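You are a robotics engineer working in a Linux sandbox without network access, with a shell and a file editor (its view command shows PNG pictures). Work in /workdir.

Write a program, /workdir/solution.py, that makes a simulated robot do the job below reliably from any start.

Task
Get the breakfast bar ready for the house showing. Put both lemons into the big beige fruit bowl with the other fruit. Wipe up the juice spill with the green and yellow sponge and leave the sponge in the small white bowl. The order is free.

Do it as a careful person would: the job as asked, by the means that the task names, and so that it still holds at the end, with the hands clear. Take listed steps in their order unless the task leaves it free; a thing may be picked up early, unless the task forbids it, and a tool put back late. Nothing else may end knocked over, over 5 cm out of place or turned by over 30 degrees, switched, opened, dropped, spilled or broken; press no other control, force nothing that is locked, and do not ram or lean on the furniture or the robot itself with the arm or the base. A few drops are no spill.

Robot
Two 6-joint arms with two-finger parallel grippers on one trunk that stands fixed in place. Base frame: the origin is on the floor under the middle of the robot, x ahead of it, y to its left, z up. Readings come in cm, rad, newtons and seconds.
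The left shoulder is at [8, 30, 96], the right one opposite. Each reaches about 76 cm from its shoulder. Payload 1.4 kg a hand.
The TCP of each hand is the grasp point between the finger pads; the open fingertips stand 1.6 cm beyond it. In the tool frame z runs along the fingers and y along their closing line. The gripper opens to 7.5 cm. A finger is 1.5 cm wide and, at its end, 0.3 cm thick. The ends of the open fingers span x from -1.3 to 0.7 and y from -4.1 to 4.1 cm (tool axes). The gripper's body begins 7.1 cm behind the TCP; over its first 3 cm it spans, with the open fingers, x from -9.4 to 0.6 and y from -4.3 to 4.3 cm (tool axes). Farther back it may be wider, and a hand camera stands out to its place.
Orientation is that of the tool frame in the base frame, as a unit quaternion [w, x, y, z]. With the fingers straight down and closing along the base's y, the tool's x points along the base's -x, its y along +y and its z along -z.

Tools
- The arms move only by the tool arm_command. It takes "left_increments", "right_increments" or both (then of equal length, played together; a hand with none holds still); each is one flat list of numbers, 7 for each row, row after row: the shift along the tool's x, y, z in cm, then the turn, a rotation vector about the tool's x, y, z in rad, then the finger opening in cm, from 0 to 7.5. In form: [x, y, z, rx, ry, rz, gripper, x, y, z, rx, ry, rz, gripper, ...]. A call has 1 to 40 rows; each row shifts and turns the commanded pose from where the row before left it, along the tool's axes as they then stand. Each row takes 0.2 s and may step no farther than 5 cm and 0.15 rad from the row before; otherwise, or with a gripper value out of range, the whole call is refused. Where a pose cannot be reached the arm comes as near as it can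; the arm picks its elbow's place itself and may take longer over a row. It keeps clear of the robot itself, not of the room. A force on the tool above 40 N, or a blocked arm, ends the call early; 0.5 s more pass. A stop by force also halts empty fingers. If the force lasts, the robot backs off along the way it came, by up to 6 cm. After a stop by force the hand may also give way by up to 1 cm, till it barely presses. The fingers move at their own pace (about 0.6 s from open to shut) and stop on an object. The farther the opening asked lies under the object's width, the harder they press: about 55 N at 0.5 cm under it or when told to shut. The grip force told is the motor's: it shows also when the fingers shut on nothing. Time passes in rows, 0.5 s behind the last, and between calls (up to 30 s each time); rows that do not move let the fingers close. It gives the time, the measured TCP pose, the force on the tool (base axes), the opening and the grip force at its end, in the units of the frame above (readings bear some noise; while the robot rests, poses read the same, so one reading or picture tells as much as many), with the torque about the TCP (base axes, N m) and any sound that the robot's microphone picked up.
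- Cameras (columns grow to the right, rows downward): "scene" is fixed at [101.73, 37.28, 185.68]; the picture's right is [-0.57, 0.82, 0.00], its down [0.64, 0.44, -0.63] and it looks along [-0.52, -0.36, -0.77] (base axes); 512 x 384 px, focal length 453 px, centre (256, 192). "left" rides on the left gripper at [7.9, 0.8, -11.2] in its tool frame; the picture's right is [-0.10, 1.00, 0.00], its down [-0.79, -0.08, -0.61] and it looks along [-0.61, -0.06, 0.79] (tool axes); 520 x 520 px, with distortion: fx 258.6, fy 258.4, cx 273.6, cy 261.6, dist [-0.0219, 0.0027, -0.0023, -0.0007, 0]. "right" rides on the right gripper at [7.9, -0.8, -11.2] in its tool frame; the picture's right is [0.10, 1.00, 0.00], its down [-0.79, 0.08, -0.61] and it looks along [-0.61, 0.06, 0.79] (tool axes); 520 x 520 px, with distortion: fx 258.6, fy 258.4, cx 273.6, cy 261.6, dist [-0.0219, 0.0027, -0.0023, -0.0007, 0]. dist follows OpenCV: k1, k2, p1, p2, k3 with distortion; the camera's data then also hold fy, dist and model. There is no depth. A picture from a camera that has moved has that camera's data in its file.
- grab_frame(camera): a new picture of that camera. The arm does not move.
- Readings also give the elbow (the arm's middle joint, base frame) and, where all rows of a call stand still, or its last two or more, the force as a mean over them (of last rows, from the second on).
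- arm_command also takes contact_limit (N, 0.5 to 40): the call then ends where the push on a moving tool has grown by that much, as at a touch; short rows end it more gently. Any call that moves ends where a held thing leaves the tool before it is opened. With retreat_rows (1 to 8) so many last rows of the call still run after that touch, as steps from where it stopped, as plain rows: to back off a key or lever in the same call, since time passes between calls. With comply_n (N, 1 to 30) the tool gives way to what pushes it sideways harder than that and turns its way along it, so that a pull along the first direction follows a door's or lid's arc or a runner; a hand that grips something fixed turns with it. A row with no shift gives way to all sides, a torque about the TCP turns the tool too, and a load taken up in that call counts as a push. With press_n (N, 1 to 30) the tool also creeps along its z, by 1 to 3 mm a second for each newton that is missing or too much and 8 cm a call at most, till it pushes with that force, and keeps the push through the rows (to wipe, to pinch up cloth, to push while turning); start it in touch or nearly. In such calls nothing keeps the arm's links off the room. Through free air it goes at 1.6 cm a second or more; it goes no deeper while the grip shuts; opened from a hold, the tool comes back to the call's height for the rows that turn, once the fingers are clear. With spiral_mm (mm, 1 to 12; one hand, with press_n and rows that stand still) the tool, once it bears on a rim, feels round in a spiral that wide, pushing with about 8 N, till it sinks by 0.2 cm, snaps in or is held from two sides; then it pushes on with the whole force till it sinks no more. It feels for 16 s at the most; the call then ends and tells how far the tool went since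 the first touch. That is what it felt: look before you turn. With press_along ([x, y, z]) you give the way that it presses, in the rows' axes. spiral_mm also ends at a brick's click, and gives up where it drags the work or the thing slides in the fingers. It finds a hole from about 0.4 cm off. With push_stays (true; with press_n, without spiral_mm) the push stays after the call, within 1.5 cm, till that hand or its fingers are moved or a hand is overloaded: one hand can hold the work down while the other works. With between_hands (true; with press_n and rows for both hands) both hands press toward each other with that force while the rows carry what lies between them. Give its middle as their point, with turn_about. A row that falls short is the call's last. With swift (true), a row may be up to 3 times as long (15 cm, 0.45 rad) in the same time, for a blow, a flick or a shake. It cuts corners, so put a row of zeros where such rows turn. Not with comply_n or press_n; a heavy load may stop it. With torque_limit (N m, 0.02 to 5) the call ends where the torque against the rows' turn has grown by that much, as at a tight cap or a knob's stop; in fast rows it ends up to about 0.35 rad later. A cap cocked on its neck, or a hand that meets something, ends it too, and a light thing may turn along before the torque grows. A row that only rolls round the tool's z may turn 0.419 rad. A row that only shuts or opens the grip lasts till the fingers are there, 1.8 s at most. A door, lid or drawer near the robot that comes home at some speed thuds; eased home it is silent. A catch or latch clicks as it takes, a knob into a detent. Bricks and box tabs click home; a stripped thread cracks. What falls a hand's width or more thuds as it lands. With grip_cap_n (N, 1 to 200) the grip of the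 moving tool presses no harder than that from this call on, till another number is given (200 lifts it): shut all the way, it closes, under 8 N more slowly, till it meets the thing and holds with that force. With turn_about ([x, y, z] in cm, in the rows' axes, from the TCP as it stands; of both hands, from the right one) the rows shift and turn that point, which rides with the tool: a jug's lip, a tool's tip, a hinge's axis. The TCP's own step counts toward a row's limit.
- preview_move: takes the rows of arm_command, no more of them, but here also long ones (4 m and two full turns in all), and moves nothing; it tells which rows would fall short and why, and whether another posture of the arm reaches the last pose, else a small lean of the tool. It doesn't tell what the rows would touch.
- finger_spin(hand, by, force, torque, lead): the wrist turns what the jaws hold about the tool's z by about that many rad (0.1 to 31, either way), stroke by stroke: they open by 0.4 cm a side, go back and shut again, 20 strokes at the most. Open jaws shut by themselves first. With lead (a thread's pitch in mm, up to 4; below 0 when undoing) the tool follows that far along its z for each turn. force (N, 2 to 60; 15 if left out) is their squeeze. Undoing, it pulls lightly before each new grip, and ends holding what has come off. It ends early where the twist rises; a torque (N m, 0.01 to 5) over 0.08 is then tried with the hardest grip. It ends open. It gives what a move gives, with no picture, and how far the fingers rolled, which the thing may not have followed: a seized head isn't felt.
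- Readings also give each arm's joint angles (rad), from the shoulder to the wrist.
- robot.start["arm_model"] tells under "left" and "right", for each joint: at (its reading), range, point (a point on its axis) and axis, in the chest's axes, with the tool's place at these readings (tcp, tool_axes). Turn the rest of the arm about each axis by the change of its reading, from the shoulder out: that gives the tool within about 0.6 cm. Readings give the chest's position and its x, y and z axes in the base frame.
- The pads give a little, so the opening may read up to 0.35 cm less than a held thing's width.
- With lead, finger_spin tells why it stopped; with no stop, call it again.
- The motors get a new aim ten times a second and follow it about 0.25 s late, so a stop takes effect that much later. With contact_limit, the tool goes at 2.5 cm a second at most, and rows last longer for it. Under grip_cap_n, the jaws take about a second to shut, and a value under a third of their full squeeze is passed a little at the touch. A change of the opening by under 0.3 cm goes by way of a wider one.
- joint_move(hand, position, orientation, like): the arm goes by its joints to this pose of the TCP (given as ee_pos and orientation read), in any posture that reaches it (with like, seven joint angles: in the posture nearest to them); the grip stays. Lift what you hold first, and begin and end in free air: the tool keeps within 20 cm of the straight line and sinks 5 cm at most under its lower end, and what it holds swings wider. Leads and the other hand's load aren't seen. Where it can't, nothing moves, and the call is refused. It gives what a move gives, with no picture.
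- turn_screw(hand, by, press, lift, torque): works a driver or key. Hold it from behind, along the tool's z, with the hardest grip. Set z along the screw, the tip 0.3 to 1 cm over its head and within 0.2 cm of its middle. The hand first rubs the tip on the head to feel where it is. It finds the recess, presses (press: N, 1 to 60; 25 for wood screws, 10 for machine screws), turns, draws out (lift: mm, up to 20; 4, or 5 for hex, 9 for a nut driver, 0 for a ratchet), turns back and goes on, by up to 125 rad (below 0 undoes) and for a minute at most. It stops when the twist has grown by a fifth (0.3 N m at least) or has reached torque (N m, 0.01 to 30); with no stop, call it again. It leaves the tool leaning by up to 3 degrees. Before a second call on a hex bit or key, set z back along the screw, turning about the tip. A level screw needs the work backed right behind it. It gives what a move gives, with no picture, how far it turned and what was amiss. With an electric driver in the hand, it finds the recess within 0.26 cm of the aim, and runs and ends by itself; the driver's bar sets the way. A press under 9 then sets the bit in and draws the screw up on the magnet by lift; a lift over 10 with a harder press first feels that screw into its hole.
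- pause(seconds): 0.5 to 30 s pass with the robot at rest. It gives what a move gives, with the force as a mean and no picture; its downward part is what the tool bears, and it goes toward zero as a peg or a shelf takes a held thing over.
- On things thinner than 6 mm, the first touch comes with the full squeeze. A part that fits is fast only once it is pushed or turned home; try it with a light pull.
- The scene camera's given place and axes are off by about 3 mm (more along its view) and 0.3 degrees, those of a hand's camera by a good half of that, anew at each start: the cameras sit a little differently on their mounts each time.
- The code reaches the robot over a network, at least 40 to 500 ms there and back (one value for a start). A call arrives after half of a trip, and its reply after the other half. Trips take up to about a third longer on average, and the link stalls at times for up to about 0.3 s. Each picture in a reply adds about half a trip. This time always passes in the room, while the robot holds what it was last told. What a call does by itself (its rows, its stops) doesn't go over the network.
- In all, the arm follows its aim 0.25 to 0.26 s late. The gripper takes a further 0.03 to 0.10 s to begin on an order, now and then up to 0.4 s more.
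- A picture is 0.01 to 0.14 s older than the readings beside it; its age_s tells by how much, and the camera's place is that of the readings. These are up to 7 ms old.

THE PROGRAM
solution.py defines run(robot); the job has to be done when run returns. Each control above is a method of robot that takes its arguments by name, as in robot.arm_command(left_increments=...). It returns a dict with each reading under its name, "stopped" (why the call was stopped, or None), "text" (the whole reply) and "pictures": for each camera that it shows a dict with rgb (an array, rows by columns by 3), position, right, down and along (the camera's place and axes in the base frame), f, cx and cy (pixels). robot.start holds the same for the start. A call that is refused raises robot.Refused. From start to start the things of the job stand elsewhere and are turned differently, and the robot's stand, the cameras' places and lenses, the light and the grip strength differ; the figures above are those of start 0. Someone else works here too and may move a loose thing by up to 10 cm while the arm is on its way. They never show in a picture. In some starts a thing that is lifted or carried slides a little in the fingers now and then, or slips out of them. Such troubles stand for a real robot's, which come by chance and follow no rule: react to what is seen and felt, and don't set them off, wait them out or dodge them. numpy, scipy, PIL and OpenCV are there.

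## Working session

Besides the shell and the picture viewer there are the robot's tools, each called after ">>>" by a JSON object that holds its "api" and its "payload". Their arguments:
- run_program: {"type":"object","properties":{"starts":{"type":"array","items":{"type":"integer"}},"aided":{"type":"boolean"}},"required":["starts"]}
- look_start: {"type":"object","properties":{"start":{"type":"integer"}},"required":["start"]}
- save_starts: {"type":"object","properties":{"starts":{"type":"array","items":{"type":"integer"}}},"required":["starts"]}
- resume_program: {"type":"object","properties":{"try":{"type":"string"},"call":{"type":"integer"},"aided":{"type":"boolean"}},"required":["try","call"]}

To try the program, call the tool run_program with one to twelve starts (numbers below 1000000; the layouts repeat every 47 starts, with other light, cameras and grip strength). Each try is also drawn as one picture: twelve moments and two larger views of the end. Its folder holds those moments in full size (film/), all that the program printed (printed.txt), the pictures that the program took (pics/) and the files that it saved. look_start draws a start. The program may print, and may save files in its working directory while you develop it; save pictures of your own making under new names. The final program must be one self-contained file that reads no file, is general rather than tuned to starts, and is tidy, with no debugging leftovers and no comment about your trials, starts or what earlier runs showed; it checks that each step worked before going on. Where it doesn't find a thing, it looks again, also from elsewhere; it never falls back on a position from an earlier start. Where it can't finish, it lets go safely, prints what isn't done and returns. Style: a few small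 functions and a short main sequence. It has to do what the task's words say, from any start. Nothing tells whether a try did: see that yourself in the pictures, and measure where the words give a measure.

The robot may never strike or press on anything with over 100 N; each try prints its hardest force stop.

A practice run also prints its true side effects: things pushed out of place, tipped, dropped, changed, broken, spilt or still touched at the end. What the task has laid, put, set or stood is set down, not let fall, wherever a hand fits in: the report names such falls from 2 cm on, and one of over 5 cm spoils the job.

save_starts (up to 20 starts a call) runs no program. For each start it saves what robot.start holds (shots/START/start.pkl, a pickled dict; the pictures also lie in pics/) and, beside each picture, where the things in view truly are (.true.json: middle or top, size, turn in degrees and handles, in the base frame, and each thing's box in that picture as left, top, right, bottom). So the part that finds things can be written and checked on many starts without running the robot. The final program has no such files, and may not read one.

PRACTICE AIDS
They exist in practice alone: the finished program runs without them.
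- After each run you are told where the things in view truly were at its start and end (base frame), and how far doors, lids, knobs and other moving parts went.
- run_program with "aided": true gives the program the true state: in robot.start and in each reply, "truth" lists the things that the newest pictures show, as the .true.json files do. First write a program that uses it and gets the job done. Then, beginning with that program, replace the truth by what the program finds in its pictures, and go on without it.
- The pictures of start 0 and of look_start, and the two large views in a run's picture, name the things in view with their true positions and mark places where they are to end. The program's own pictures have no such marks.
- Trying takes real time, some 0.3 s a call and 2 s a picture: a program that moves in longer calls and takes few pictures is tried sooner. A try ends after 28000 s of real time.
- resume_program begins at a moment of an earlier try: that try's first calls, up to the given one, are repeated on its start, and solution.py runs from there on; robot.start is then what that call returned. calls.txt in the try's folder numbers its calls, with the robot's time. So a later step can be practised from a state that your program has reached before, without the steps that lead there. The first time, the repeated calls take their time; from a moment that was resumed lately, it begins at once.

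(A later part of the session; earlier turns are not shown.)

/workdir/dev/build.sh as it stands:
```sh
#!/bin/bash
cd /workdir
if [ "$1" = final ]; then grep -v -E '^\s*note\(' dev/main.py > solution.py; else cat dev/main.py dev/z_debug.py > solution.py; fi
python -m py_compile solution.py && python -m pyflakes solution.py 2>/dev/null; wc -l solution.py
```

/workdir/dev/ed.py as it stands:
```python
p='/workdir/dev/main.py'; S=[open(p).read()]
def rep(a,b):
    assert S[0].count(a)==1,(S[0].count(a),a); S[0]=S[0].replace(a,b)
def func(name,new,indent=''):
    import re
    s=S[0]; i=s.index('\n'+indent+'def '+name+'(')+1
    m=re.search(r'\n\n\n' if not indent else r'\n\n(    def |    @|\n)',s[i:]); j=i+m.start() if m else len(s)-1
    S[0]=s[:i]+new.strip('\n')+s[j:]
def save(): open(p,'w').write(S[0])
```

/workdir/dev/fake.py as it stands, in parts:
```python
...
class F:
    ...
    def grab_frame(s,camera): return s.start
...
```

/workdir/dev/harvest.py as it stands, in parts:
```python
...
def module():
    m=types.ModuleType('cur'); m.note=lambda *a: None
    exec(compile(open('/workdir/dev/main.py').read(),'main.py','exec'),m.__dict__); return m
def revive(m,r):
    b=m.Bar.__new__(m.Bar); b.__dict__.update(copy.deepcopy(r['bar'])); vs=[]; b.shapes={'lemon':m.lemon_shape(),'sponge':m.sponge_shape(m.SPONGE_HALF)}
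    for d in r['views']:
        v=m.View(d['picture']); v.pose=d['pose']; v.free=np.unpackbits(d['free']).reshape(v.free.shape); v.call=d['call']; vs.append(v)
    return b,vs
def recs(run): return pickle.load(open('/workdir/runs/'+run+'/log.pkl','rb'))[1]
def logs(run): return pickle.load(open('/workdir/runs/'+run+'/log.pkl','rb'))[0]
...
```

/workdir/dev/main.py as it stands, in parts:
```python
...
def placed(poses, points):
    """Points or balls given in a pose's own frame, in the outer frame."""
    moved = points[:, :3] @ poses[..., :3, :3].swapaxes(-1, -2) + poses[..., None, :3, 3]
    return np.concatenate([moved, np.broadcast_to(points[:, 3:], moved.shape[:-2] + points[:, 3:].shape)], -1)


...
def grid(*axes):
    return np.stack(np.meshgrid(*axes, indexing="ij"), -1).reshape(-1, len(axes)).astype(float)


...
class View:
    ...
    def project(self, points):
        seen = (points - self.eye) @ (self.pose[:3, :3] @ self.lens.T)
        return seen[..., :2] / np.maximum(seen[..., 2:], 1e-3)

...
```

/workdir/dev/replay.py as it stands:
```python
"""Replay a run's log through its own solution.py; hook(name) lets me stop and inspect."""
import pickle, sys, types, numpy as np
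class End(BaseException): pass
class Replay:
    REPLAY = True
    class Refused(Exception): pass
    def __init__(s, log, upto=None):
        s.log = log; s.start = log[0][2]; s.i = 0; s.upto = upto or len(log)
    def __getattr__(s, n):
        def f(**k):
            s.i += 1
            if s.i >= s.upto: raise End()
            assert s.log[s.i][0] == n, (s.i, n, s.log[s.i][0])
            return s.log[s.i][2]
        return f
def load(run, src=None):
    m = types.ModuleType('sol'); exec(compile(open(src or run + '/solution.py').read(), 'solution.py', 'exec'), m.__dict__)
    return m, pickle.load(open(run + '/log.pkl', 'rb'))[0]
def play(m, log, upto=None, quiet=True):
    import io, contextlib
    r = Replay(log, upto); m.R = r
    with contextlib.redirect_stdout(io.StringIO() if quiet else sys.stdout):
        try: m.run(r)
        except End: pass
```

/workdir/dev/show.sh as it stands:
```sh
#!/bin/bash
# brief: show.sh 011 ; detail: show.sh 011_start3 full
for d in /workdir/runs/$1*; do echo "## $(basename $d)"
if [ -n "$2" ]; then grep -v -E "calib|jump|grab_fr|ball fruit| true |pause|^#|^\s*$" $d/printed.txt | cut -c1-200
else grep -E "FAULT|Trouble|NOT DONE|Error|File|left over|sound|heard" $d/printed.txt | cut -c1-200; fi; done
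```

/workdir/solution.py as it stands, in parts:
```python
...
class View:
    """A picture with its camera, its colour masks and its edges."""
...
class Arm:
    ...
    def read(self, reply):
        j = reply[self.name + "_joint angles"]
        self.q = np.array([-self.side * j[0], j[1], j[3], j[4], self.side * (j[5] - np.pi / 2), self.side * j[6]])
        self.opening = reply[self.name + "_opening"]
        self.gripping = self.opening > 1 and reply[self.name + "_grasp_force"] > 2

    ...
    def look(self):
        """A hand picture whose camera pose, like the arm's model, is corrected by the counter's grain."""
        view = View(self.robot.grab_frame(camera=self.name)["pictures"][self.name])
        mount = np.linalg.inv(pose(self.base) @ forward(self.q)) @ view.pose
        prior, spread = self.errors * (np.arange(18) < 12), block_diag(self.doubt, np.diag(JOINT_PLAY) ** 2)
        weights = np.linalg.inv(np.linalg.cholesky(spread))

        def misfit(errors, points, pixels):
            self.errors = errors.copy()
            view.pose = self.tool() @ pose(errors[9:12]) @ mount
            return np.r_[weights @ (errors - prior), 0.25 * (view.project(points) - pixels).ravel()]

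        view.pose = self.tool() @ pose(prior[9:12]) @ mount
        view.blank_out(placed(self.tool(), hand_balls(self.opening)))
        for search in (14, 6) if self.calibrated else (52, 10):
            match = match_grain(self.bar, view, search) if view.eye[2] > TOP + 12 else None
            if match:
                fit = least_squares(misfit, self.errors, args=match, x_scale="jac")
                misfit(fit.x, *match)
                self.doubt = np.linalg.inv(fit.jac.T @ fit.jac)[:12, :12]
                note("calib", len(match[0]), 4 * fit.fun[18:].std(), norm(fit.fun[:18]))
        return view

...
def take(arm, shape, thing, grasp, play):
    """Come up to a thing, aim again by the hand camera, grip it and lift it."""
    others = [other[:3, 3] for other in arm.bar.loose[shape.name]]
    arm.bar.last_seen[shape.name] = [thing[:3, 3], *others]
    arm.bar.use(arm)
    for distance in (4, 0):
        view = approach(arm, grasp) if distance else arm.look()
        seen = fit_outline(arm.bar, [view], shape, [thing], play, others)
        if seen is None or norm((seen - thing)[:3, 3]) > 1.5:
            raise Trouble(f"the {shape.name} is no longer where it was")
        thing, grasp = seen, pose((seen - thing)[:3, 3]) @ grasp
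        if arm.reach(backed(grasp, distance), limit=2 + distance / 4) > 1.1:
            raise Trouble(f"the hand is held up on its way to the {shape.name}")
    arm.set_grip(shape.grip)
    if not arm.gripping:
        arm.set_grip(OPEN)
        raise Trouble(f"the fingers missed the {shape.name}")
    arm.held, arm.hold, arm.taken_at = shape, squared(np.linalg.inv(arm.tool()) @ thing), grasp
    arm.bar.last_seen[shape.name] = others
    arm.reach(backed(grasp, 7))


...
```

>>> {"api": "run_program", "payload": {"starts": [141,143,146,149,150,153,156,160], "aided": true}}

```text
start 141: the program ran to its end; ended at 457 s after 248 calls; force stops 0; side effects: none; picture: runs/020_start141/film.png
truly, at the start (base frame, cm): lemon middle [55.2, 33.7, 96.2], turned 63.0 degrees; fruit bowl middle [67.0, 1.0, 100.5], turned 90.0 degrees; lemon middle [64.5, 31.8, 95.8], turned 140.0 degrees; sponge middle [48.1, -26.6, 94.1]; cereal bowl middle [54.6, -41.9, 95.9], turned -106.0 degrees; side plate middle [61.0, 31.0, 93.5], turned 90.0 degrees; orange middle [59.2, -5.5, 101.8], turned 22.0 degrees; orange middle [62.8, 10.1, 101.6], turned -53.0 degrees; apple middle [59.3, 3.7, 100.0], turned -152.0 degrees; orange middle [65.9, 5.4, 97.7], turned 90.0 degrees; orange middle [63.5, -1.5, 97.5], turned 132.0 degrees
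truly, at the end (base frame, cm): lemon middle [56.6, 8.5, 104.0], turned 54.0 degrees; fruit bowl middle [67.0, 1.0, 100.5], turned 90.0 degrees; lemon middle [55.2, -0.2, 103.0], turned 96.0 degrees; sponge middle [54.5, -41.9, 97.6]; cereal bowl middle [54.6, -41.9, 95.9], turned -106.0 degrees; side plate middle [61.0, 31.0, 93.5], turned 90.0 degrees; orange middle [59.2, -5.6, 101.7], turned 21.0 degrees; orange middle [63.2, 10.3, 101.6], turned -48.0 degrees

start 143: the program ran to its end; ended at 426 s after 214 calls; force stops 0; side effects: none; picture: runs/020_start143/film.png
truly, at the start (base frame, cm): lemon middle [55.2, 38.7, 96.2], turned 63.0 degrees; fruit bowl middle [67.0, 6.0, 100.5], turned 90.0 degrees; lemon middle [64.5, 36.8, 95.8], turned 140.0 degrees; sponge middle [46.5, -19.4, 94.1]; cereal bowl middle [48.4, -38.2, 95.9], turned 13.0 degrees; side plate middle [61.0, 36.0, 93.5], turned 90.0 degrees; orange middle [59.2, -0.5, 101.8], turned 22.0 degrees
truly, at the end (base frame, cm): lemon middle [56.4, 12.9, 104.6], turned 72.0 degrees; fruit bowl middle [67.0, 6.0, 100.5], turned 90.0 degrees; lemon middle [54.9, 4.6, 103.2], turned 122.0 degrees; sponge middle [48.5, -38.2, 96.6]; cereal bowl middle [48.4, -38.2, 95.9], turned 14.0 degrees; side plate middle [61.0, 36.0, 93.5], turned 90.0 degrees; orange middle [62.9, 15.1, 101.6], turned -53.0 degrees; apple middle [59.3, 8.7, 100.0], turned -152.0 degrees

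start 146: the program ran to its end; ended at 411 s after 203 calls; force stops 0; side effects: none; picture: runs/020_start146/film.png
truly, at the start (base frame, cm): lemon middle [45.2, 43.7, 96.2], turned 63.0 degrees; fruit bowl middle [57.0, 11.0, 100.5], turned 90.0 degrees; lemon middle [54.5, 41.8, 95.8], turned 140.0 degrees; sponge middle [43.0, -13.0, 94.1]; cereal bowl middle [45.9, -40.7, 95.9], turned -175.0 degrees; side plate middle [51.0, 41.0, 93.5], turned 90.0 degrees; orange middle [52.8, 20.1, 101.6], turned -53.0 degrees; apple middle [49.3, 13.7, 100.0], turned -152.0 degrees; orange middle [55.9, 15.4, 97.7], turned 90.0 degrees
truly, at the end (base frame, cm): lemon middle [46.4, 18.3, 104.2], turned 32.0 degrees; fruit bowl middle [57.0, 11.0, 100.5], turned 90.0 degrees; lemon middle [57.0, 11.1, 102.4], turned 62.0 degrees; sponge middle [46.1, -40.7, 96.5]; cereal bowl middle [45.9, -40.7, 95.9], turned -175.0 degrees; side plate middle [51.0, 41.0, 93.5], turned 90.0 degrees; orange middle [52.9, 20.2, 101.6], turned -52.0 degrees; apple middle [49.4, 13.8, 100.0], turned -153.0 degrees; orange middle [56.0, 15.4, 97.7], turned 90.0 degrees; orange middle [49.1, 4.5, 101.8], turned 21.0 degrees; orange middle [53.5, 8.5, 97.5], turned 132.0 degrees; apple middle [62.9, 16.3, 99.4], turned -51.0 degrees; orange middle [60.8, 9.4, 97.6], turned 167.0 degrees; apple middle [57.9, 3.1, 99.6], turned -101.0 degrees

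start 149: the program ran to its end; ended at 424 s after 204 calls; force stops 0; side effects: none; picture: runs/020_start149/film.png
truly, at the start (base frame, cm): lemon middle [45.2, 33.7, 96.2], turned 63.0 degrees; fruit bowl middle [57.0, 1.0, 100.5], turned 90.0 degrees; lemon middle [54.5, 31.8, 95.8], turned 140.0 degrees; sponge middle [37.0, -23.9, 94.1]; cereal bowl middle [49.7, -51.8, 95.9], turned -141.0 degrees; side plate middle [51.0, 31.0, 93.5], turned 90.0 degrees
truly, at the end (base frame, cm): lemon middle [46.5, 8.5, 104.1], turned 22.0 degrees; fruit bowl middle [57.0, 1.0, 100.5], turned 90.0 degrees; lemon middle [51.5, 13.7, 106.6], turned 122.0 degrees; sponge middle [49.8, -51.7, 96.6]; cereal bowl middle [49.7, -51.8, 95.9], turned -141.0 degrees; side plate middle [51.0, 31.0, 93.5], turned 90.0 degrees; orange middle [53.0, 10.2, 101.6], turned -51.0 degrees; orange middle [49.1, -5.5, 101.8], turned 22.0 degrees; apple middle [49.4, 3.8, 100.0], turned -153.0 degrees; orange middle [56.0, 5.4, 97.7], turned 90.0 degrees; apple middle [57.9, -6.9, 99.6], turned -100.0 degrees; orange middle [53.5, -1.5, 97.5], turned 132.0 degrees

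start 150: the program ran to its end; ended at 424 s after 214 calls; force stops 0; side effects: none; picture: runs/020_start150/film.png
truly, at the start (base frame, cm): lemon middle [50.2, 33.7, 96.2], turned 63.0 degrees; fruit bowl middle [62.0, 1.0, 100.5], turned 90.0 degrees; lemon middle [59.5, 31.8, 95.8], turned 140.0 degrees; sponge middle [48.9, -25.3, 94.1]; cereal bowl middle [47.9, -48.3, 95.9], turned 119.0 degrees; side plate middle [56.0, 31.0, 93.5], turned 90.0 degrees; orange middle [54.2, -5.5, 101.8], turned 22.0 degrees; orange middle [58.5, -1.5, 97.5], turned 132.0 degrees; apple middle [62.9, -6.9, 99.6], turned -100.0 degrees; apple middle [54.3, 3.7, 100.0], turned -152.0 degrees; orange middle [60.9, 5.4, 97.7], turned 90.0 degrees; orange middle [65.8, -0.6, 97.6], turned 167.0 degrees
truly, at the end (base frame, cm): lemon middle [51.5, 8.4, 104.2], turned 55.0 degrees; fruit bowl middle [62.0, 1.0, 100.5], turned 90.0 degrees; lemon middle [55.3, 12.8, 106.5], turned 33.0 degrees; sponge middle [48.1, -48.5, 96.6]; cereal bowl middle [47.9, -48.3, 95.9], turned 119.0 degrees; side plate middle [56.0, 31.0, 93.5], turned 90.0 degrees; orange middle [58.1, 10.2, 101.6], turned -49.0 degrees; orange middle [54.1, -5.5, 101.8], turned 22.0 degrees; apple middle [54.4, 3.8, 100.0], turned -153.0 degrees

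start 153: the program ran to its end; ended at 430 s after 213 calls; force stops 0; side effects: none; picture: runs/020_start153/film.png
truly, at the start (base frame, cm): lemon middle [45.2, 43.7, 96.2], turned 63.0 degrees; fruit bowl middle [57.0, 11.0, 100.5], turned 90.0 degrees; lemon middle [54.5, 41.8, 95.8], turned 140.0 degrees; sponge middle [41.0, -13.4, 94.1]; cereal bowl middle [59.0, -33.6, 95.9], turned -47.0 degrees; side plate middle [51.0, 41.0, 93.5], turned 90.0 degrees; orange middle [52.8, 20.1, 101.6], turned -53.0 degrees; apple middle [49.3, 13.7, 100.0], turned -152.0 degrees
truly, at the end (base frame, cm): lemon middle [46.6, 18.5, 104.0], turned 27.0 degrees; fruit bowl middle [57.0, 11.0, 100.5], turned 90.0 degrees; lemon middle [45.0, 9.7, 103.2], turned 146.0 degrees; sponge middle [59.1, -33.5, 96.5]; cereal bowl middle [59.0, -33.6, 95.9], turned -47.0 degrees; side plate middle [51.0, 41.0, 93.5], turned 90.0 degrees; orange middle [53.1, 20.3, 101.6], turned -49.0 degrees; apple middle [49.5, 13.8, 100.0], turned -153.0 degrees; orange middle [56.0, 15.4, 97.7], turned 89.0 degrees; orange middle [49.2, 4.4, 101.8], turned 21.0 degrees; orange middle [53.5, 8.4, 97.5], turned 132.0 degrees; apple middle [63.0, 16.3, 99.4], turned -50.0 degrees; orange middle [60.8, 9.4, 97.6], turned 166.0 degrees

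start 156: the program ran to its end; ended at 439 s after 204 calls; force stops 0; side effects: none; picture: runs/020_start156/film.png
truly, at the start (base frame, cm): lemon middle [45.2, 33.7, 96.2], turned 63.0 degrees; fruit bowl middle [57.0, 1.0, 100.5], turned 90.0 degrees; lemon middle [54.5, 31.8, 95.8], turned 140.0 degrees; sponge middle [40.8, -24.9, 94.1]; cereal bowl middle [54.3, -41.3, 95.9], turned -69.0 degrees; side plate middle [51.0, 31.0, 93.5], turned 90.0 degrees; orange middle [52.8, 10.1, 101.6], turned -53.0 degrees
truly, at the end (base frame, cm): lemon middle [46.6, 8.4, 104.2], turned 54.0 degrees; fruit bowl middle [57.0, 1.0, 100.5], turned 90.0 degrees; lemon middle [44.9, -0.4, 103.0], turned 128.0 degrees; sponge middle [54.4, -41.5, 96.5]; cereal bowl middle [54.3, -41.3, 95.9], turned -69.0 degrees; side plate middle [51.0, 31.0, 93.5], turned 90.0 degrees; orange middle [53.1, 10.3, 101.6], turned -50.0 degrees; orange middle [49.2, -5.6, 101.7], turned 22.0 degrees; apple middle [49.5, 3.8, 100.0], turned -153.0 degrees; apple middle [57.9, -6.9, 99.6], turned -100.0 degrees; orange middle [56.0, 5.4, 97.7], turned 89.0 degrees; orange middle [53.5, -1.5, 97.5], turned 132.0 degrees

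start 160: the program ran to its end; ended at 418 s after 215 calls; force stops 0; side effects: none; picture: runs/020_start160/film.png
truly, at the start (base frame, cm): lemon middle [55.2, 28.7, 96.2], turned 63.0 degrees; fruit bowl middle [67.0, -4.0, 100.5], turned 90.0 degrees; lemon middle [64.5, 26.8, 95.8], turned 140.0 degrees; sponge middle [49.0, -29.7, 94.1]; cereal bowl middle [51.9, -48.5, 95.9], turned -135.0 degrees; side plate middle [61.0, 26.0, 93.5], turned 90.0 degrees; orange middle [59.2, -10.5, 101.8], turned 22.0 degrees; orange middle [63.5, -6.5, 97.5], turned 132.0 degrees; apple middle [59.3, -1.3, 100.0], turned -152.0 degrees; orange middle [62.8, 5.1, 101.6], turned -53.0 degrees; apple middle [67.9, -11.9, 99.6], turned -100.0 degrees
truly, at the end (base frame, cm): lemon middle [56.4, 3.1, 104.4], turned 52.0 degrees; fruit bowl middle [67.0, -4.0, 100.5], turned 90.0 degrees; lemon middle [60.7, 8.2, 106.8], turned 124.0 degrees; sponge middle [52.0, -48.6, 96.5]; cereal bowl middle [51.9, -48.5, 95.9], turned -135.0 degrees; side plate middle [61.0, 26.0, 93.5], turned 90.0 degrees; orange middle [59.1, -10.5, 101.7], turned 22.0 degrees
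```

```bash
cd /workdir && dev/show.sh 020; dev/show.sh 020_start141 full | awk '/wipe_up/{p=1} p' | grep -v -E "dish fruit|look"
```

```text
## 020_start141
FAULT shifted belief of lemon [ 1.03 -2.03  0.  ]
Trouble: the lemon is no longer where it was
FAULT shifted belief of sponge [0.42 9.33 0.  ]
Trouble: the sponge is no longer where it was
Trouble: the fingers missed the sponge
    left over 0 0 0
FAULT shifted belief of small bowl [9.67 1.64 0.  ]
Trouble: the small bowl is no longer where it was
## 020_start143
FAULT shifted belief of lemon [-7.75  2.51  0.  ]
Trouble: the lemon is no longer where it was
FAULT shifted belief of sponge [ 4.15 -5.91  0.  ]
Trouble: the sponge is no longer where it was
    left over 0 0 0
FAULT shifted belief of small bowl [ 5.44 -6.65  0.  ]
Trouble: the small bowl is no longer where it was
## 020_start146
FAULT shifted belief of lemon [-2.17 -2.22  0.  ]
Trouble: the lemon is no longer where it was
FAULT shifted belief of sponge [ 6.56 -5.92  0.  ]
Trouble: the sponge is no longer where it was
    left over 0 0 0
FAULT shifted belief of small bowl [-2.68 -3.16  0.  ]
Trouble: the small bowl is no longer where it was
## 020_start149
FAULT shifted belief of lemon [4.51 2.99 0.  ]
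Trouble: the lemon is no longer where it was
FAULT shifted belief of sponge [ 5.14 -2.08  0.  ]
Trouble: the sponge is no longer where it was
    left over 0 0 0
FAULT shifted belief of small bowl [-3.    2.57  0.  ]
Trouble: the small bowl is no longer where it was
## 020_start150
FAULT shifted belief of lemon [ 1.26 -2.17  0.  ]
Trouble: the lemon is no longer where it was
FAULT shifted belief of sponge [-1.74 -8.71  0.  ]
Trouble: the sponge is no longer where it was
    left over 0 0 0
FAULT shifted belief of small bowl [0.02 5.03 0.  ]
Trouble: the small bowl is no longer where it was
## 020_start153
FAULT shifted belief of lemon [-2.45 -0.98  0.  ]
Trouble: the lemon is no longer where it was
FAULT shifted belief of sponge [ 1.51 -7.35  0.  ]
Trouble: the sponge is no longer where it was
    left over 0 0 0
FAULT shifted belief of small bowl [1.86 5.29 0.  ]
Trouble: the small bowl is no longer where it was
## 020_start156
FAULT shifted belief of lemon [-2.64 -2.68  0.  ]
Trouble: the lemon is no longer where it was
FAULT shifted belief of sponge [-0.29  2.97  0.  ]
Trouble: the sponge is no longer where it was
    left over 0 0 0
FAULT shifted belief of small bowl [-3.64  5.25  0.  ]
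Trouble: the small bowl is no longer where it was
## 020_start160
FAULT shifted belief of lemon [1.79 1.44 0.  ]
Trouble: the lemon is no longer where it was
FAULT shifted belief of sponge [-1.21 -8.45  0.  ]
Trouble: the sponge is no longer where it was
    left over 0 0 0
FAULT shifted belief of small bowl [3.92 3.13 0.  ]
Trouble: the small bowl is no longer where it was
    ===== wipe_up_spill
    spill 714 [array([ 66.4 , -25.87,  92.5 ])] [ 8.1 12.6  0. ]
    dish small bowl [ 54.2 -42.6  92.5] 1.32 3
    fit sponge [ 47.72 -27.22  93.95] [0.92 0.4  0.  ] 297 [0.07 0.1  0.17] [ 1.18  0.45 -0.13 -0.   -0.    0.03]
FAULT shifted belief of sponge [0.42 9.33 0.  ]
    plan 1.5 1.52 [ 48.13 -17.89  94.9 ] y [-0.4   0.92 -0.  ] z [ 0.66  0.28 -0.69] gap 0.94
    dish small bowl [ 54.4 -42.4  92.5] 1.22 2
    fit sponge [ 48.9  -19.74  93.68] [0.96 0.29 0.  ] 74 [0.39 0.57 1.09] [-0.08 -2.   -0.25 -0.   -0.   -0.12]
Trouble: the sponge is no longer where it was
    ===== wipe_up_spill
    spill 712 [array([ 66.39, -25.85,  92.5 ])] [ 8.1 12.6  0. ]
    dish small bowl [ 54.2 -42.6  92.5] 1.32 3
    fit sponge [ 47.71 -27.28  94.09] [ 0.92  0.4  -0.  ] 317 [0.05 0.08 0.14] [ 0.67 -0.01  0.01  0.04  0.    0.01]
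    fit sponge [ 47.74 -27.37  94.03] [0.92 0.39 0.01] 316 [0.07 0.12 0.2 ] [ 0.4   0.02 -0.05  0.02 -0.01  0.02]
    plan 1.51 1.52 [ 47.73 -27.39  94.98] y [-0.39  0.92  0.02] z [ 0.66  0.3  -0.69] gap 0.94
    dish small bowl [ 54.4 -42.8  92.5] 1.17 2
    fit sponge [ 47.8  -27.35  94.15] [0.92 0.39 0.01] 227 [0.07 0.1  0.13] [ 0.05 -0.    0.12  0.    0.01 -0.  ]
    fit sponge [ 47.78 -27.36  94.1 ] [0.92 0.38 0.  ] 229 [0.05 0.07 0.1 ] [-0.02 -0.   -0.05  0.    0.   -0.01]
Trouble: the fingers missed the sponge
    ===== wipe_up_spill
    spill 712 [array([ 66.37, -25.86,  92.5 ])] [ 8.1 12.6  0. ]
    dish small bowl [ 54.2 -42.6  92.5] 1.31 3
    fit sponge [ 48.49 -26.73  95.6 ] [0.91 0.42 0.04] 262 [0.07 0.11 0.18] [ 1.06 -0.05  0.08  0.01  0.11  0.04]
    plan 3.32 3.32 [ 48.4  -26.78  98.02] y [-0.42  0.91  0.01] z [ 0.74  0.34 -0.57] gap 3.0
    dish small bowl [ 54.4 -42.6  92.5] 1.2 2
    fit sponge [ 48.63 -26.63  95.93] [0.92 0.39 0.04] 224 [0.06 0.09 0.22] [ 0.06  0.02  0.39 -0.    0.   -0.03]
    fit sponge [ 48.69 -26.77  95.92] [0.92 0.38 0.04] 247 [0.07 0.09 0.22] [ 0.   -0.15 -0.    0.    0.   -0.01]
    strokes 0.92 3.8 [-0.07  1.    0.  ] [[-4.5,-6.6],[-3.8,-6.6],[-1.7,-5.7],[3.8,-4.6],[-1.8,-5.0],[-3.8,-5.9],[-4.0,-3.8],[0.2,-3.5],[3.7,-3.3],[3.6,-1.9],[0.1,-2.1],[-4.0,-2.4],[-4.2,-0.3],[0.0,0.
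    fit sponge [ 57.45 -33.06 105.59] [1.   0.05 0.05] 217 [0.05 0.08 0.13] [ 0.03 -0.12  0.14 -0.   -0.03 -0.02]
    hold [ 1.75 -0.    1.3 ] [ 1.62 -0.12  1.24]
    dish small bowl [ 54.4 -42.6  92.5] 1.16 2
    ===== wipe_up_spill
    left over 0 0 0
    ===== put_away_sponge
    dish small bowl [ 54.  -42.8  92.5] 1.22 3
FAULT shifted belief of small bowl [9.67 1.64 0.  ]
    plan 2.55 2.55 [ 63.7  -41.17 100.09] y [0.19 0.98 0.  ] z [ 0.77 -0.15 -0.62] gap 3.23
    fit sponge [ 58.75 -40.2  107.67] [ 0.98 -0.21  0.01] 217 [0.05 0.08 0.11] [ 0.01 -0.12  0.   -0.   -0.03 -0.03]
    hold [ 1.62 -0.    1.24] [ 1.62 -0.12  1.25]
    dish small bowl [ 54.2 -42.4  92.5] 0.94 2
Trouble: the small bowl is no longer where it was
    ===== put_away_sponge
    dish small bowl [ 54.  -42.8  92.5] 1.21 3
    plan 2.55 2.55 [ 54.03 -42.81 100.09] y [0.26 0.97 0.  ] z [ 0.76 -0.2  -0.62] gap 3.23
    fit sponge [ 49.82 -41.34 106.48] [ 0.96 -0.29 -0.01] 220 [0.04 0.07 0.13] [-0.   -0.12 -0.05  0.   -0.02 -0.02]
    hold [ 1.62 -0.    1.25] [ 1.66 -0.12  1.27]
    dish small bowl [ 54.  -42.8  92.5] 1.15 2
    dish small bowl [ 54.  -42.4  92.5] 1.09 1
    ===== put_away_sponge
    dish small bowl [ 54.2 -42.6  92.5] 1.29 3
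    fit sponge [ 54.14 -42.64  97.48] [-0.96  0.27  0.08] 240 [0.08 0.12 0.23] [ 0.14 -0.57  0.44  0.06 -0.02  0.08]
    ===== free_hands
Done: both lemons in the fruit bowl
Done: spill wiped up
Done: sponge in the small bowl
Done: hands clear
```

```bash
cd /workdir && grep -n -B22 -A8 "fingers missed" runs/020_start141/printed.txt | grep -v -E "calib|dish" | cut -c1-220; python - <<'E'
import sys; sys.path.insert(0,'/workdir/dev')
from harvest import *
L=logs('020_start141'); last=None
for i,(n,k,r) in enumerate(L):
    for o in r.get('truth') or []:
        if o['name']=='sponge' and 150<i<180: print(i,n,{a:o[a] for a in ('centre','yaw','tilt') if a in o},r.get('right_opening'),r.get('right_grasp_force'),list(r.get('pictures',{})))
E
```

```text
482-    jump [0. 0. 0.] [-0.4 -0.1 -0.1 -0.4  0.6  2.7] [-0.6 -0.4 -0.1 -0.1  0.1  0. ] [0. 0. 0. 0. 0. 0.]
483-#161 grab_frame {'camera': 'scene'}
486-    fit sponge [ 47.8  -27.35  94.15] [0.92 0.39 0.01] 227 [0.07 0.1  0.13] [ 0.05 -0.    0.12  0.    0.01 -0.  ]
487-#162 r n=3 t=291.8 [46.62, -27.42, 99.15] F[0.3, 0.8, 1.8] o=7.49 g=0.1 
488-    q [-0.04  0.01  1.93  0.44  0.33  0.26] true [ 46.18 -28.11  99.28] lag [-0.18 -0.08  0.51]
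489-#163 r n=1 t=292.6 [46.7, -27.3, 98.63] F[-3.7, 0.8, 0.4] o=7.49 g=0.0 
490-    q [-0.04  0.03  1.93  0.44  0.33  0.26] true [ 46.25 -27.97  98.76] lag [-0.07  0.07 -0.11]
491-#164 grab_frame {'camera': 'right'}
492-    jump [0. 0. 0.] [-0.4 -0.1 -0.1 -0.4  0.6  2.7] [-0.6 -0.4 -0.1 -0.1  0.1  0. ] [0. 0. 0. 0. 0. 0.]
493-    fit sponge [ 47.78 -27.36  94.1 ] [0.92 0.38 0.  ] 229 [0.05 0.07 0.1 ] [-0.02 -0.   -0.05  0.    0.   -0.01]
494-#165 r n=5 t=294.4 [48.55, -26.62, 95.66] F[3.0, -0.9, 4.0] o=7.49 g=0.0 
495-    q [-0.02  0.11  1.97  0.29  0.32  0.23] true [ 48.13 -27.33  95.85] lag [0.35 0.05 0.81]
496-#166 r n=1 t=295.2 [48.32, -26.53, 95.08] F[0.1, -1.3, 2.6] o=7.49 g=0.0 
497-    q [-0.02  0.11  1.98  0.29  0.31  0.23] true [ 47.93 -27.22  95.32] lag [0.08 0.16 0.11]
498-#167 r n=1 t=296.0 [48.08, -26.94, 94.38] F[0.9, 0.8, 0.8] o=7.49 g=0.1 
499-    q [-0.02  0.12  1.99  0.29  0.3   0.24] true [ 47.68 -27.61  94.58] lag [-0.12 -0.26 -0.52]
500-#168 r n=1 t=298.2 [47.99, -26.87, 94.22] F[-0.6, 0.2, 0.9] o=4.1 g=0.0 
501-#169 pause t=299.7 o=7.45 g=0.2 o=4.1 g=0.0
502-#170 r n=1 t=300.7 [47.99, -26.89, 94.21] F[-0.7, -0.3, 1.0] o=7.49 g=0.0 
503-#171 pause t=302.3 o=7.45 g=0.0 o=7.49 g=0.0
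504:Trouble: the fingers missed the sponge
505-    
506-    ===== wipe_up_spill
507-#172 r n=6 t=304.0 [46.1, -27.64, 97.71] F[0.7, 1.6, -2.8] o=7.49 g=0.1 
508-    q [-0.04  0.04  1.93  0.47  0.3   0.26] true [ 45.67 -28.39  97.85] lag [-0.12 -0.04 -1.15]
509-#173 r n=1 t=304.8 [46.2, -27.6, 98.65] F[-0.1, 1.9, -2.3] o=7.49 g=0.0 
510-    q [-0.04  0.03  1.91  0.48  0.31  0.26] true [ 45.77 -28.29  98.83] lag [-0.01  0.07  0.06]
511-    look [ 66.39 -25.85  92.5 ] side [-0.6  -0.34  0.72] -0.72
512-#174 r n=10 t=308.0 [53.88, -29.59, 110.93] F[-1.0, -0.9, -0.1] o=7.49 g=0.1 
151 arm_command {'centre': [48.1, -26.6, 94.1]} 7.49 0.0 []
152 grab_frame {'centre': [48.1, -26.6, 94.1]} None None ['right']
153 grab_frame {'centre': [48.1, -26.6, 94.1]} None None ['scene']
154 arm_command {'centre': [48.1, -26.6, 94.1]} 7.49 0.1 []
155 grab_frame {'centre': [48.1, -26.6, 94.1]} None None ['right']
156 arm_command {'centre': [48.1, -26.6, 94.1]} 7.49 0.1 []
157 grab_frame {'centre': [48.1, -26.6, 94.1]} None None ['right']
158 grab_frame {'centre': [48.1, -26.6, 94.1]} None None ['scene']
159 arm_command {'centre': [48.1, -26.6, 94.1]} 7.49 0.0 []
160 grab_frame {'centre': [48.1, -26.6, 94.1]} None None ['right']
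161 grab_frame {'centre': [48.1, -26.6, 94.1]} None None ['scene']
162 arm_command {'centre': [48.1, -26.6, 94.1]} 7.49 0.1 []
163 arm_command {'centre': [48.1, -26.6, 94.1]} 7.49 0.0 []
164 grab_frame {'centre': [48.1, -26.6, 94.1]} None None ['right']
165 arm_command {'centre': [48.3, -26.2, 94.7]} 7.49 0.0 []
166 arm_command {'centre': [48.4, -24.8, 95.8]} 7.49 0.0 []
167 arm_command {'centre': [48.3, -24.7, 95.8]} 7.49 0.1 []
168 arm_command {'centre': [48.9, -26.2, 95.8]} 4.1 0.0 []
169 pause {'centre': [48.9, -26.2, 95.8]} 4.1 0.0 []
170 arm_command {'centre': [48.9, -26.1, 95.8]} 7.49 0.0 []
171 pause {'centre': [48.9, -26.1, 95.8]} 7.49 0.0 []
172 arm_command {'centre': [48.9, -26.1, 95.8]} 7.49 0.1 []
173 arm_command {'centre': [48.9, -26.1, 95.8]} 7.49 0.0 []
174 arm_command {'centre': [48.9, -26.1, 95.8]} 7.49 0.1 []
175 grab_frame {'centre': [48.9, -26.1, 95.8]} None None ['right']
176 arm_command {'centre': [48.9, -26.1, 95.8]} 7.49 0.2 []
177 grab_frame {'centre': [48.9, -26.1, 95.8]} None None ['right']
178 grab_frame {'centre': [48.9, -26.1, 95.8]} None None ['scene']
179 arm_command {'centre': [48.9, -26.1, 95.8]} 7.49 0.0 []
```

```bash
cd /workdir && python - <<'E'
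import sys; sys.path.insert(0,'/workdir/dev')
from harvest import *
import cv2
m=module(); ims=[]
for r in recs('020_start141'):
    if r['fn']=='fit_outline' and len(r['views'])==1 and r['views'][0]['call'] in (160,164):
        b,vs=revive(m,r); v=vs[0]; T=b.tool
        im=cv2.resize((255*(v.rgb/255)**0.6).astype(np.uint8),None,fx=3,fy=3,interpolation=cv2.INTER_CUBIC)
        tips=m.placed(T,m.grid([0.7,-1.3],[-3.75,3.75],[1.6]))
        for p in v.project(tips): cv2.circle(im,(3*p+1).astype(int).tolist(),3,(255,0,0),-1)
        for p in v.project(m.placed(r['result'],b.shapes['sponge'].skin)): cv2.circle(im,(3*p+1).astype(int).tolist(),3,(0,0,255),-1)
        ims.append(im[250:1150,380:1200]); print(np.linalg.inv(T)@r['result'])
cv2.imwrite('/tmp/m.png',np.hstack(ims)[...,::-1])
L=logs('020_start141')
for i in (162,163,165,166,167): print(i,L[i][2]['right_joint angles'],np.reshape(L[i][1]['right_increments'],(-1,7)).sum(0))
print([o for o in L[0][2]['truth'] if o['name']=='sponge'])
E
```

```text
[[-0.71  0.01 -0.71  2.99]
 [ 0.    1.    0.01 -0.7 ]
 [ 0.71  0.01 -0.71  6.64]
 [ 0.    0.    0.    1.  ]]
[[-0.69 -0.01 -0.72  2.27]
 [-0.02  1.   -0.   -0.15]
 [ 0.72  0.01 -0.69  4.4 ]
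 [ 0.    0.    0.    1.  ]]
162 [-0.042, 0.014, 0.0, 1.929, 0.44, 1.241, -0.264] [ 0.77 -0.59  2.28  0.01 -0.02 -0.01 22.5 ]
163 [-0.038, 0.028, 0.0, 1.929, 0.438, 1.243, -0.262] [ 0.19 -0.01  0.39  0.    0.01  0.01  7.5 ]
165 [-0.021, 0.108, 0.0, 1.974, 0.288, 1.25, -0.234] [ 1.53 -0.19  3.75  0.    0.    0.01 37.5 ]
166 [-0.016, 0.113, 0.0, 1.983, 0.286, 1.257, -0.232] [ 0.67  0.02  0.23  0.    0.02 -0.    7.5 ]
167 [-0.019, 0.122, 0.0, 1.99, 0.291, 1.272, -0.239] [ 0.27 -0.1   0.03  0.    0.01 -0.    7.5 ]
[{'name': 'sponge', 'centre': [48.1, -26.6, 94.1], 'corners': [[42.8, -25.6, 95.4], [45.2, -31.1, 92.8], [53.4, -27.6, 92.8], [51.0, -22.1, 94.2]], 'top_z': 95.7}]
```

View /tmp/m.png

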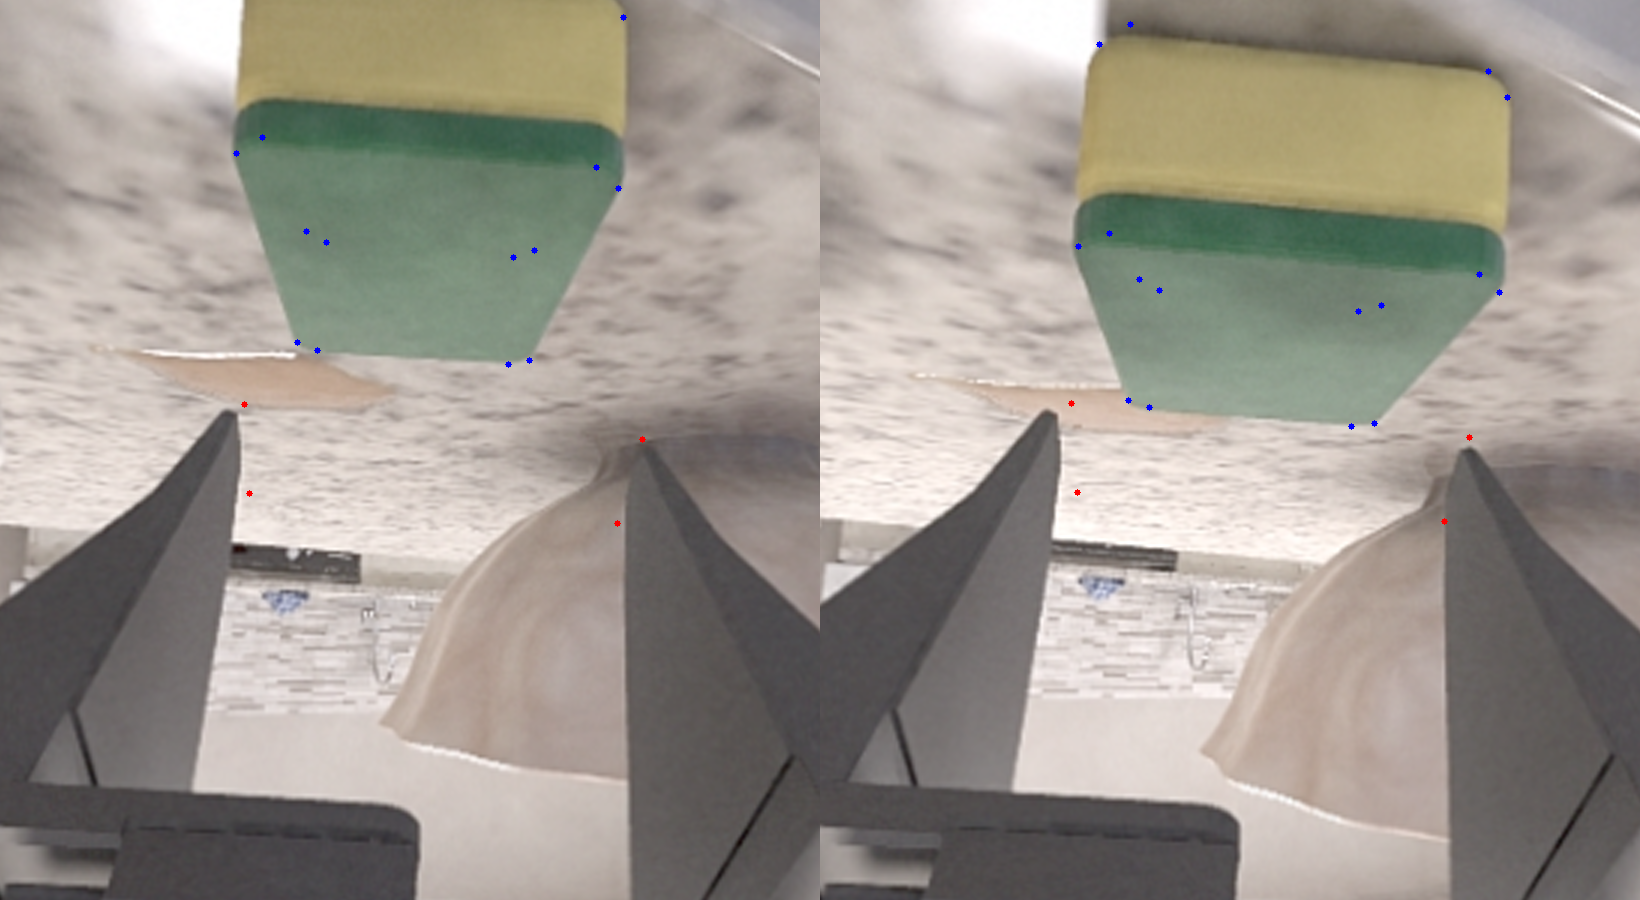

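```bash
cd /workdir && cat > dev/tips.py <<'E'
import sys; sys.path.insert(0,'/workdir/dev')
from harvest import *
import cv2,glob,os
m=module()
for run in sorted(os.path.basename(p) for g in sys.argv[1:] for p in glob.glob('/workdir/runs/'+g+'*')):
    out=[]
    for r in recs(run):
        if r['fn']=='fit_outline' and len(r['views'])==1 and not r['bar']['held']:
            b,vs=revive(m,r); v=vs[0]; T=b.tool
            light=cv2.cvtColor(v.rgb,cv2.COLOR_RGB2GRAY).astype(np.float32)
            ys=np.arange(2.8,4.8,0.02); e=[]
            for s in (-1,1):
                P=m.placed(T,m.grid([-0.8,-0.3,0.2],s*ys,[1.2])).reshape(3,-1,3)
                prof=cv2.remap(light,v.project(P).astype(np.float32),None,cv2.INTER_LINEAR).mean(0)
                e.append(s*ys[m.ndimage.gaussian_filter1d(prof,3,order=1).argmin()])
            out.append(f"{r['args'][0][0]} {np.mean(e):+.2f} ({e[1]-e[0]:.1f}) y{(np.linalg.inv(T)@r['result'])[1,3] if r['result'] is not None else 9:+.2f}")
    print(run.ljust(16),' | '.join(out))
E
python dev/tips.py 019 020_start141
```

```text
019_start127765  l -0.08 (7.4) y-0.22 | l -0.13 (7.4) y-0.06 | l -0.19 (7.4) y-0.19 | l -0.17 (7.4) y+0.52 | s -0.02 (7.2) y-0.44 | s -0.03 (7.3) y-0.20
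019_start147630  l +0.07 (7.3) y-0.58 | l +0.08 (7.3) y-0.03 | l +0.35 (6.6) y+0.83 | l -0.05 (7.3) y+0.64 | s +0.13 (7.4) y+1.30 | s +0.12 (7.3) y-0.13
019_start15089   l -0.05 (7.3) y-0.18 | l -0.03 (7.4) y-0.30 | l +0.03 (7.4) y+0.12 | l -0.04 (7.4) y+0.48 | s -0.10 (7.3) y-0.01 | s -0.22 (7.2) y-0.26
019_start1983    l +0.05 (7.3) y-0.41 | l +0.10 (7.3) y-0.25 | l +0.08 (7.3) y+0.44 | l +0.03 (7.3) y+0.29 | s -0.04 (7.4) y+0.43 | s +0.02 (7.4) y-0.12
019_start208872  l +0.01 (7.4) y-0.54 | l +0.02 (7.4) y-0.13 | l -0.06 (7.4) y+0.28 | l -0.08 (7.4) y+0.34 | s +0.11 (7.5) y-0.15 | s +0.13 (7.5) y+0.11
019_start26096   l +0.01 (7.4) y-0.11 | l +0.04 (7.5) y-0.18 | l +0.12 (7.4) y+0.27 | l +0.08 (7.4) y+0.40 | s -0.13 (7.4) y+0.04 | s -0.06 (7.4) y+0.02
019_start3634    l +0.13 (7.4) y-0.39 | l +0.12 (7.4) y-0.42 | l +0.09 (7.4) y+0.36 | l +0.13 (7.4) y+0.19 | s -0.10 (7.4) y-0.26 | s -0.13 (7.3) y-0.13
019_start365527  l -0.01 (7.4) y-0.49 | l +0.00 (7.4) y-0.29 | l -0.04 (7.4) y+0.19 | l -0.07 (7.4) y+0.47 | s -0.10 (7.4) y-0.41 | s -0.13 (7.3) y-0.20
019_start464179  l +0.07 (7.4) y-0.46 | l +0.11 (7.4) y-0.34 | l -0.03 (7.4) y-0.15 | l -0.03 (7.4) y+0.58 | s +0.02 (7.3) y+0.26 | s +0.03 (7.3) y-0.02
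019_start564060  l -0.11 (7.3) y-0.32 | l -0.05 (7.3) y-0.29 | l -0.13 (7.3) y-0.07 | l -0.06 (7.3) y+0.54 | s +0.02 (7.4) y-0.00 | s +0.01 (7.3) y-0.13
019_start58004   l +0.12 (7.2) y-0.61 | l +0.10 (7.2) y-0.59 | l +0.06 (7.2) y+0.65 | l +0.05 (7.2) y+0.42 | s +0.03 (7.4) y+0.01 | s +0.02 (7.2) y+0.25
019_start760474  l -0.07 (7.5) y-0.59 | l -0.08 (7.5) y-0.26 | l -0.07 (7.5) y+0.30 | l -0.12 (7.6) y+0.54 | s -0.12 (7.3) y+0.47 | s -0.17 (7.3) y+0.02
020_start141     l +0.01 (7.3) y+1.71 | l +0.04 (7.3) y-0.55 | l +0.06 (7.3) y-0.41 | l +0.03 (7.3) y+0.31 | l +0.02 (7.3) y+0.39 | s -0.10 (7.5) y+9.00 | s -0.06 (7.5) y-0.70 | s -0.49 (6.9) y-0.15 | s -0.06 (7.5) y+0.81 | s -0.09 (7.5) y-0.37
```

```bash
cd /workdir/dev && python - <<'E'
from ed import *
rep('''        view = View(self.robot.grab_frame(camera=self.name)''','''        self.read(self.robot.pause(seconds=0.5))
        view = View(self.robot.grab_frame(camera=self.name)''')
rep("for distance in (4, 0):","for distance in (3.2, 0):")
save()
E
./build.sh; cat y_fault.py >> ../solution.py
```

```text
1166 solution.py
```

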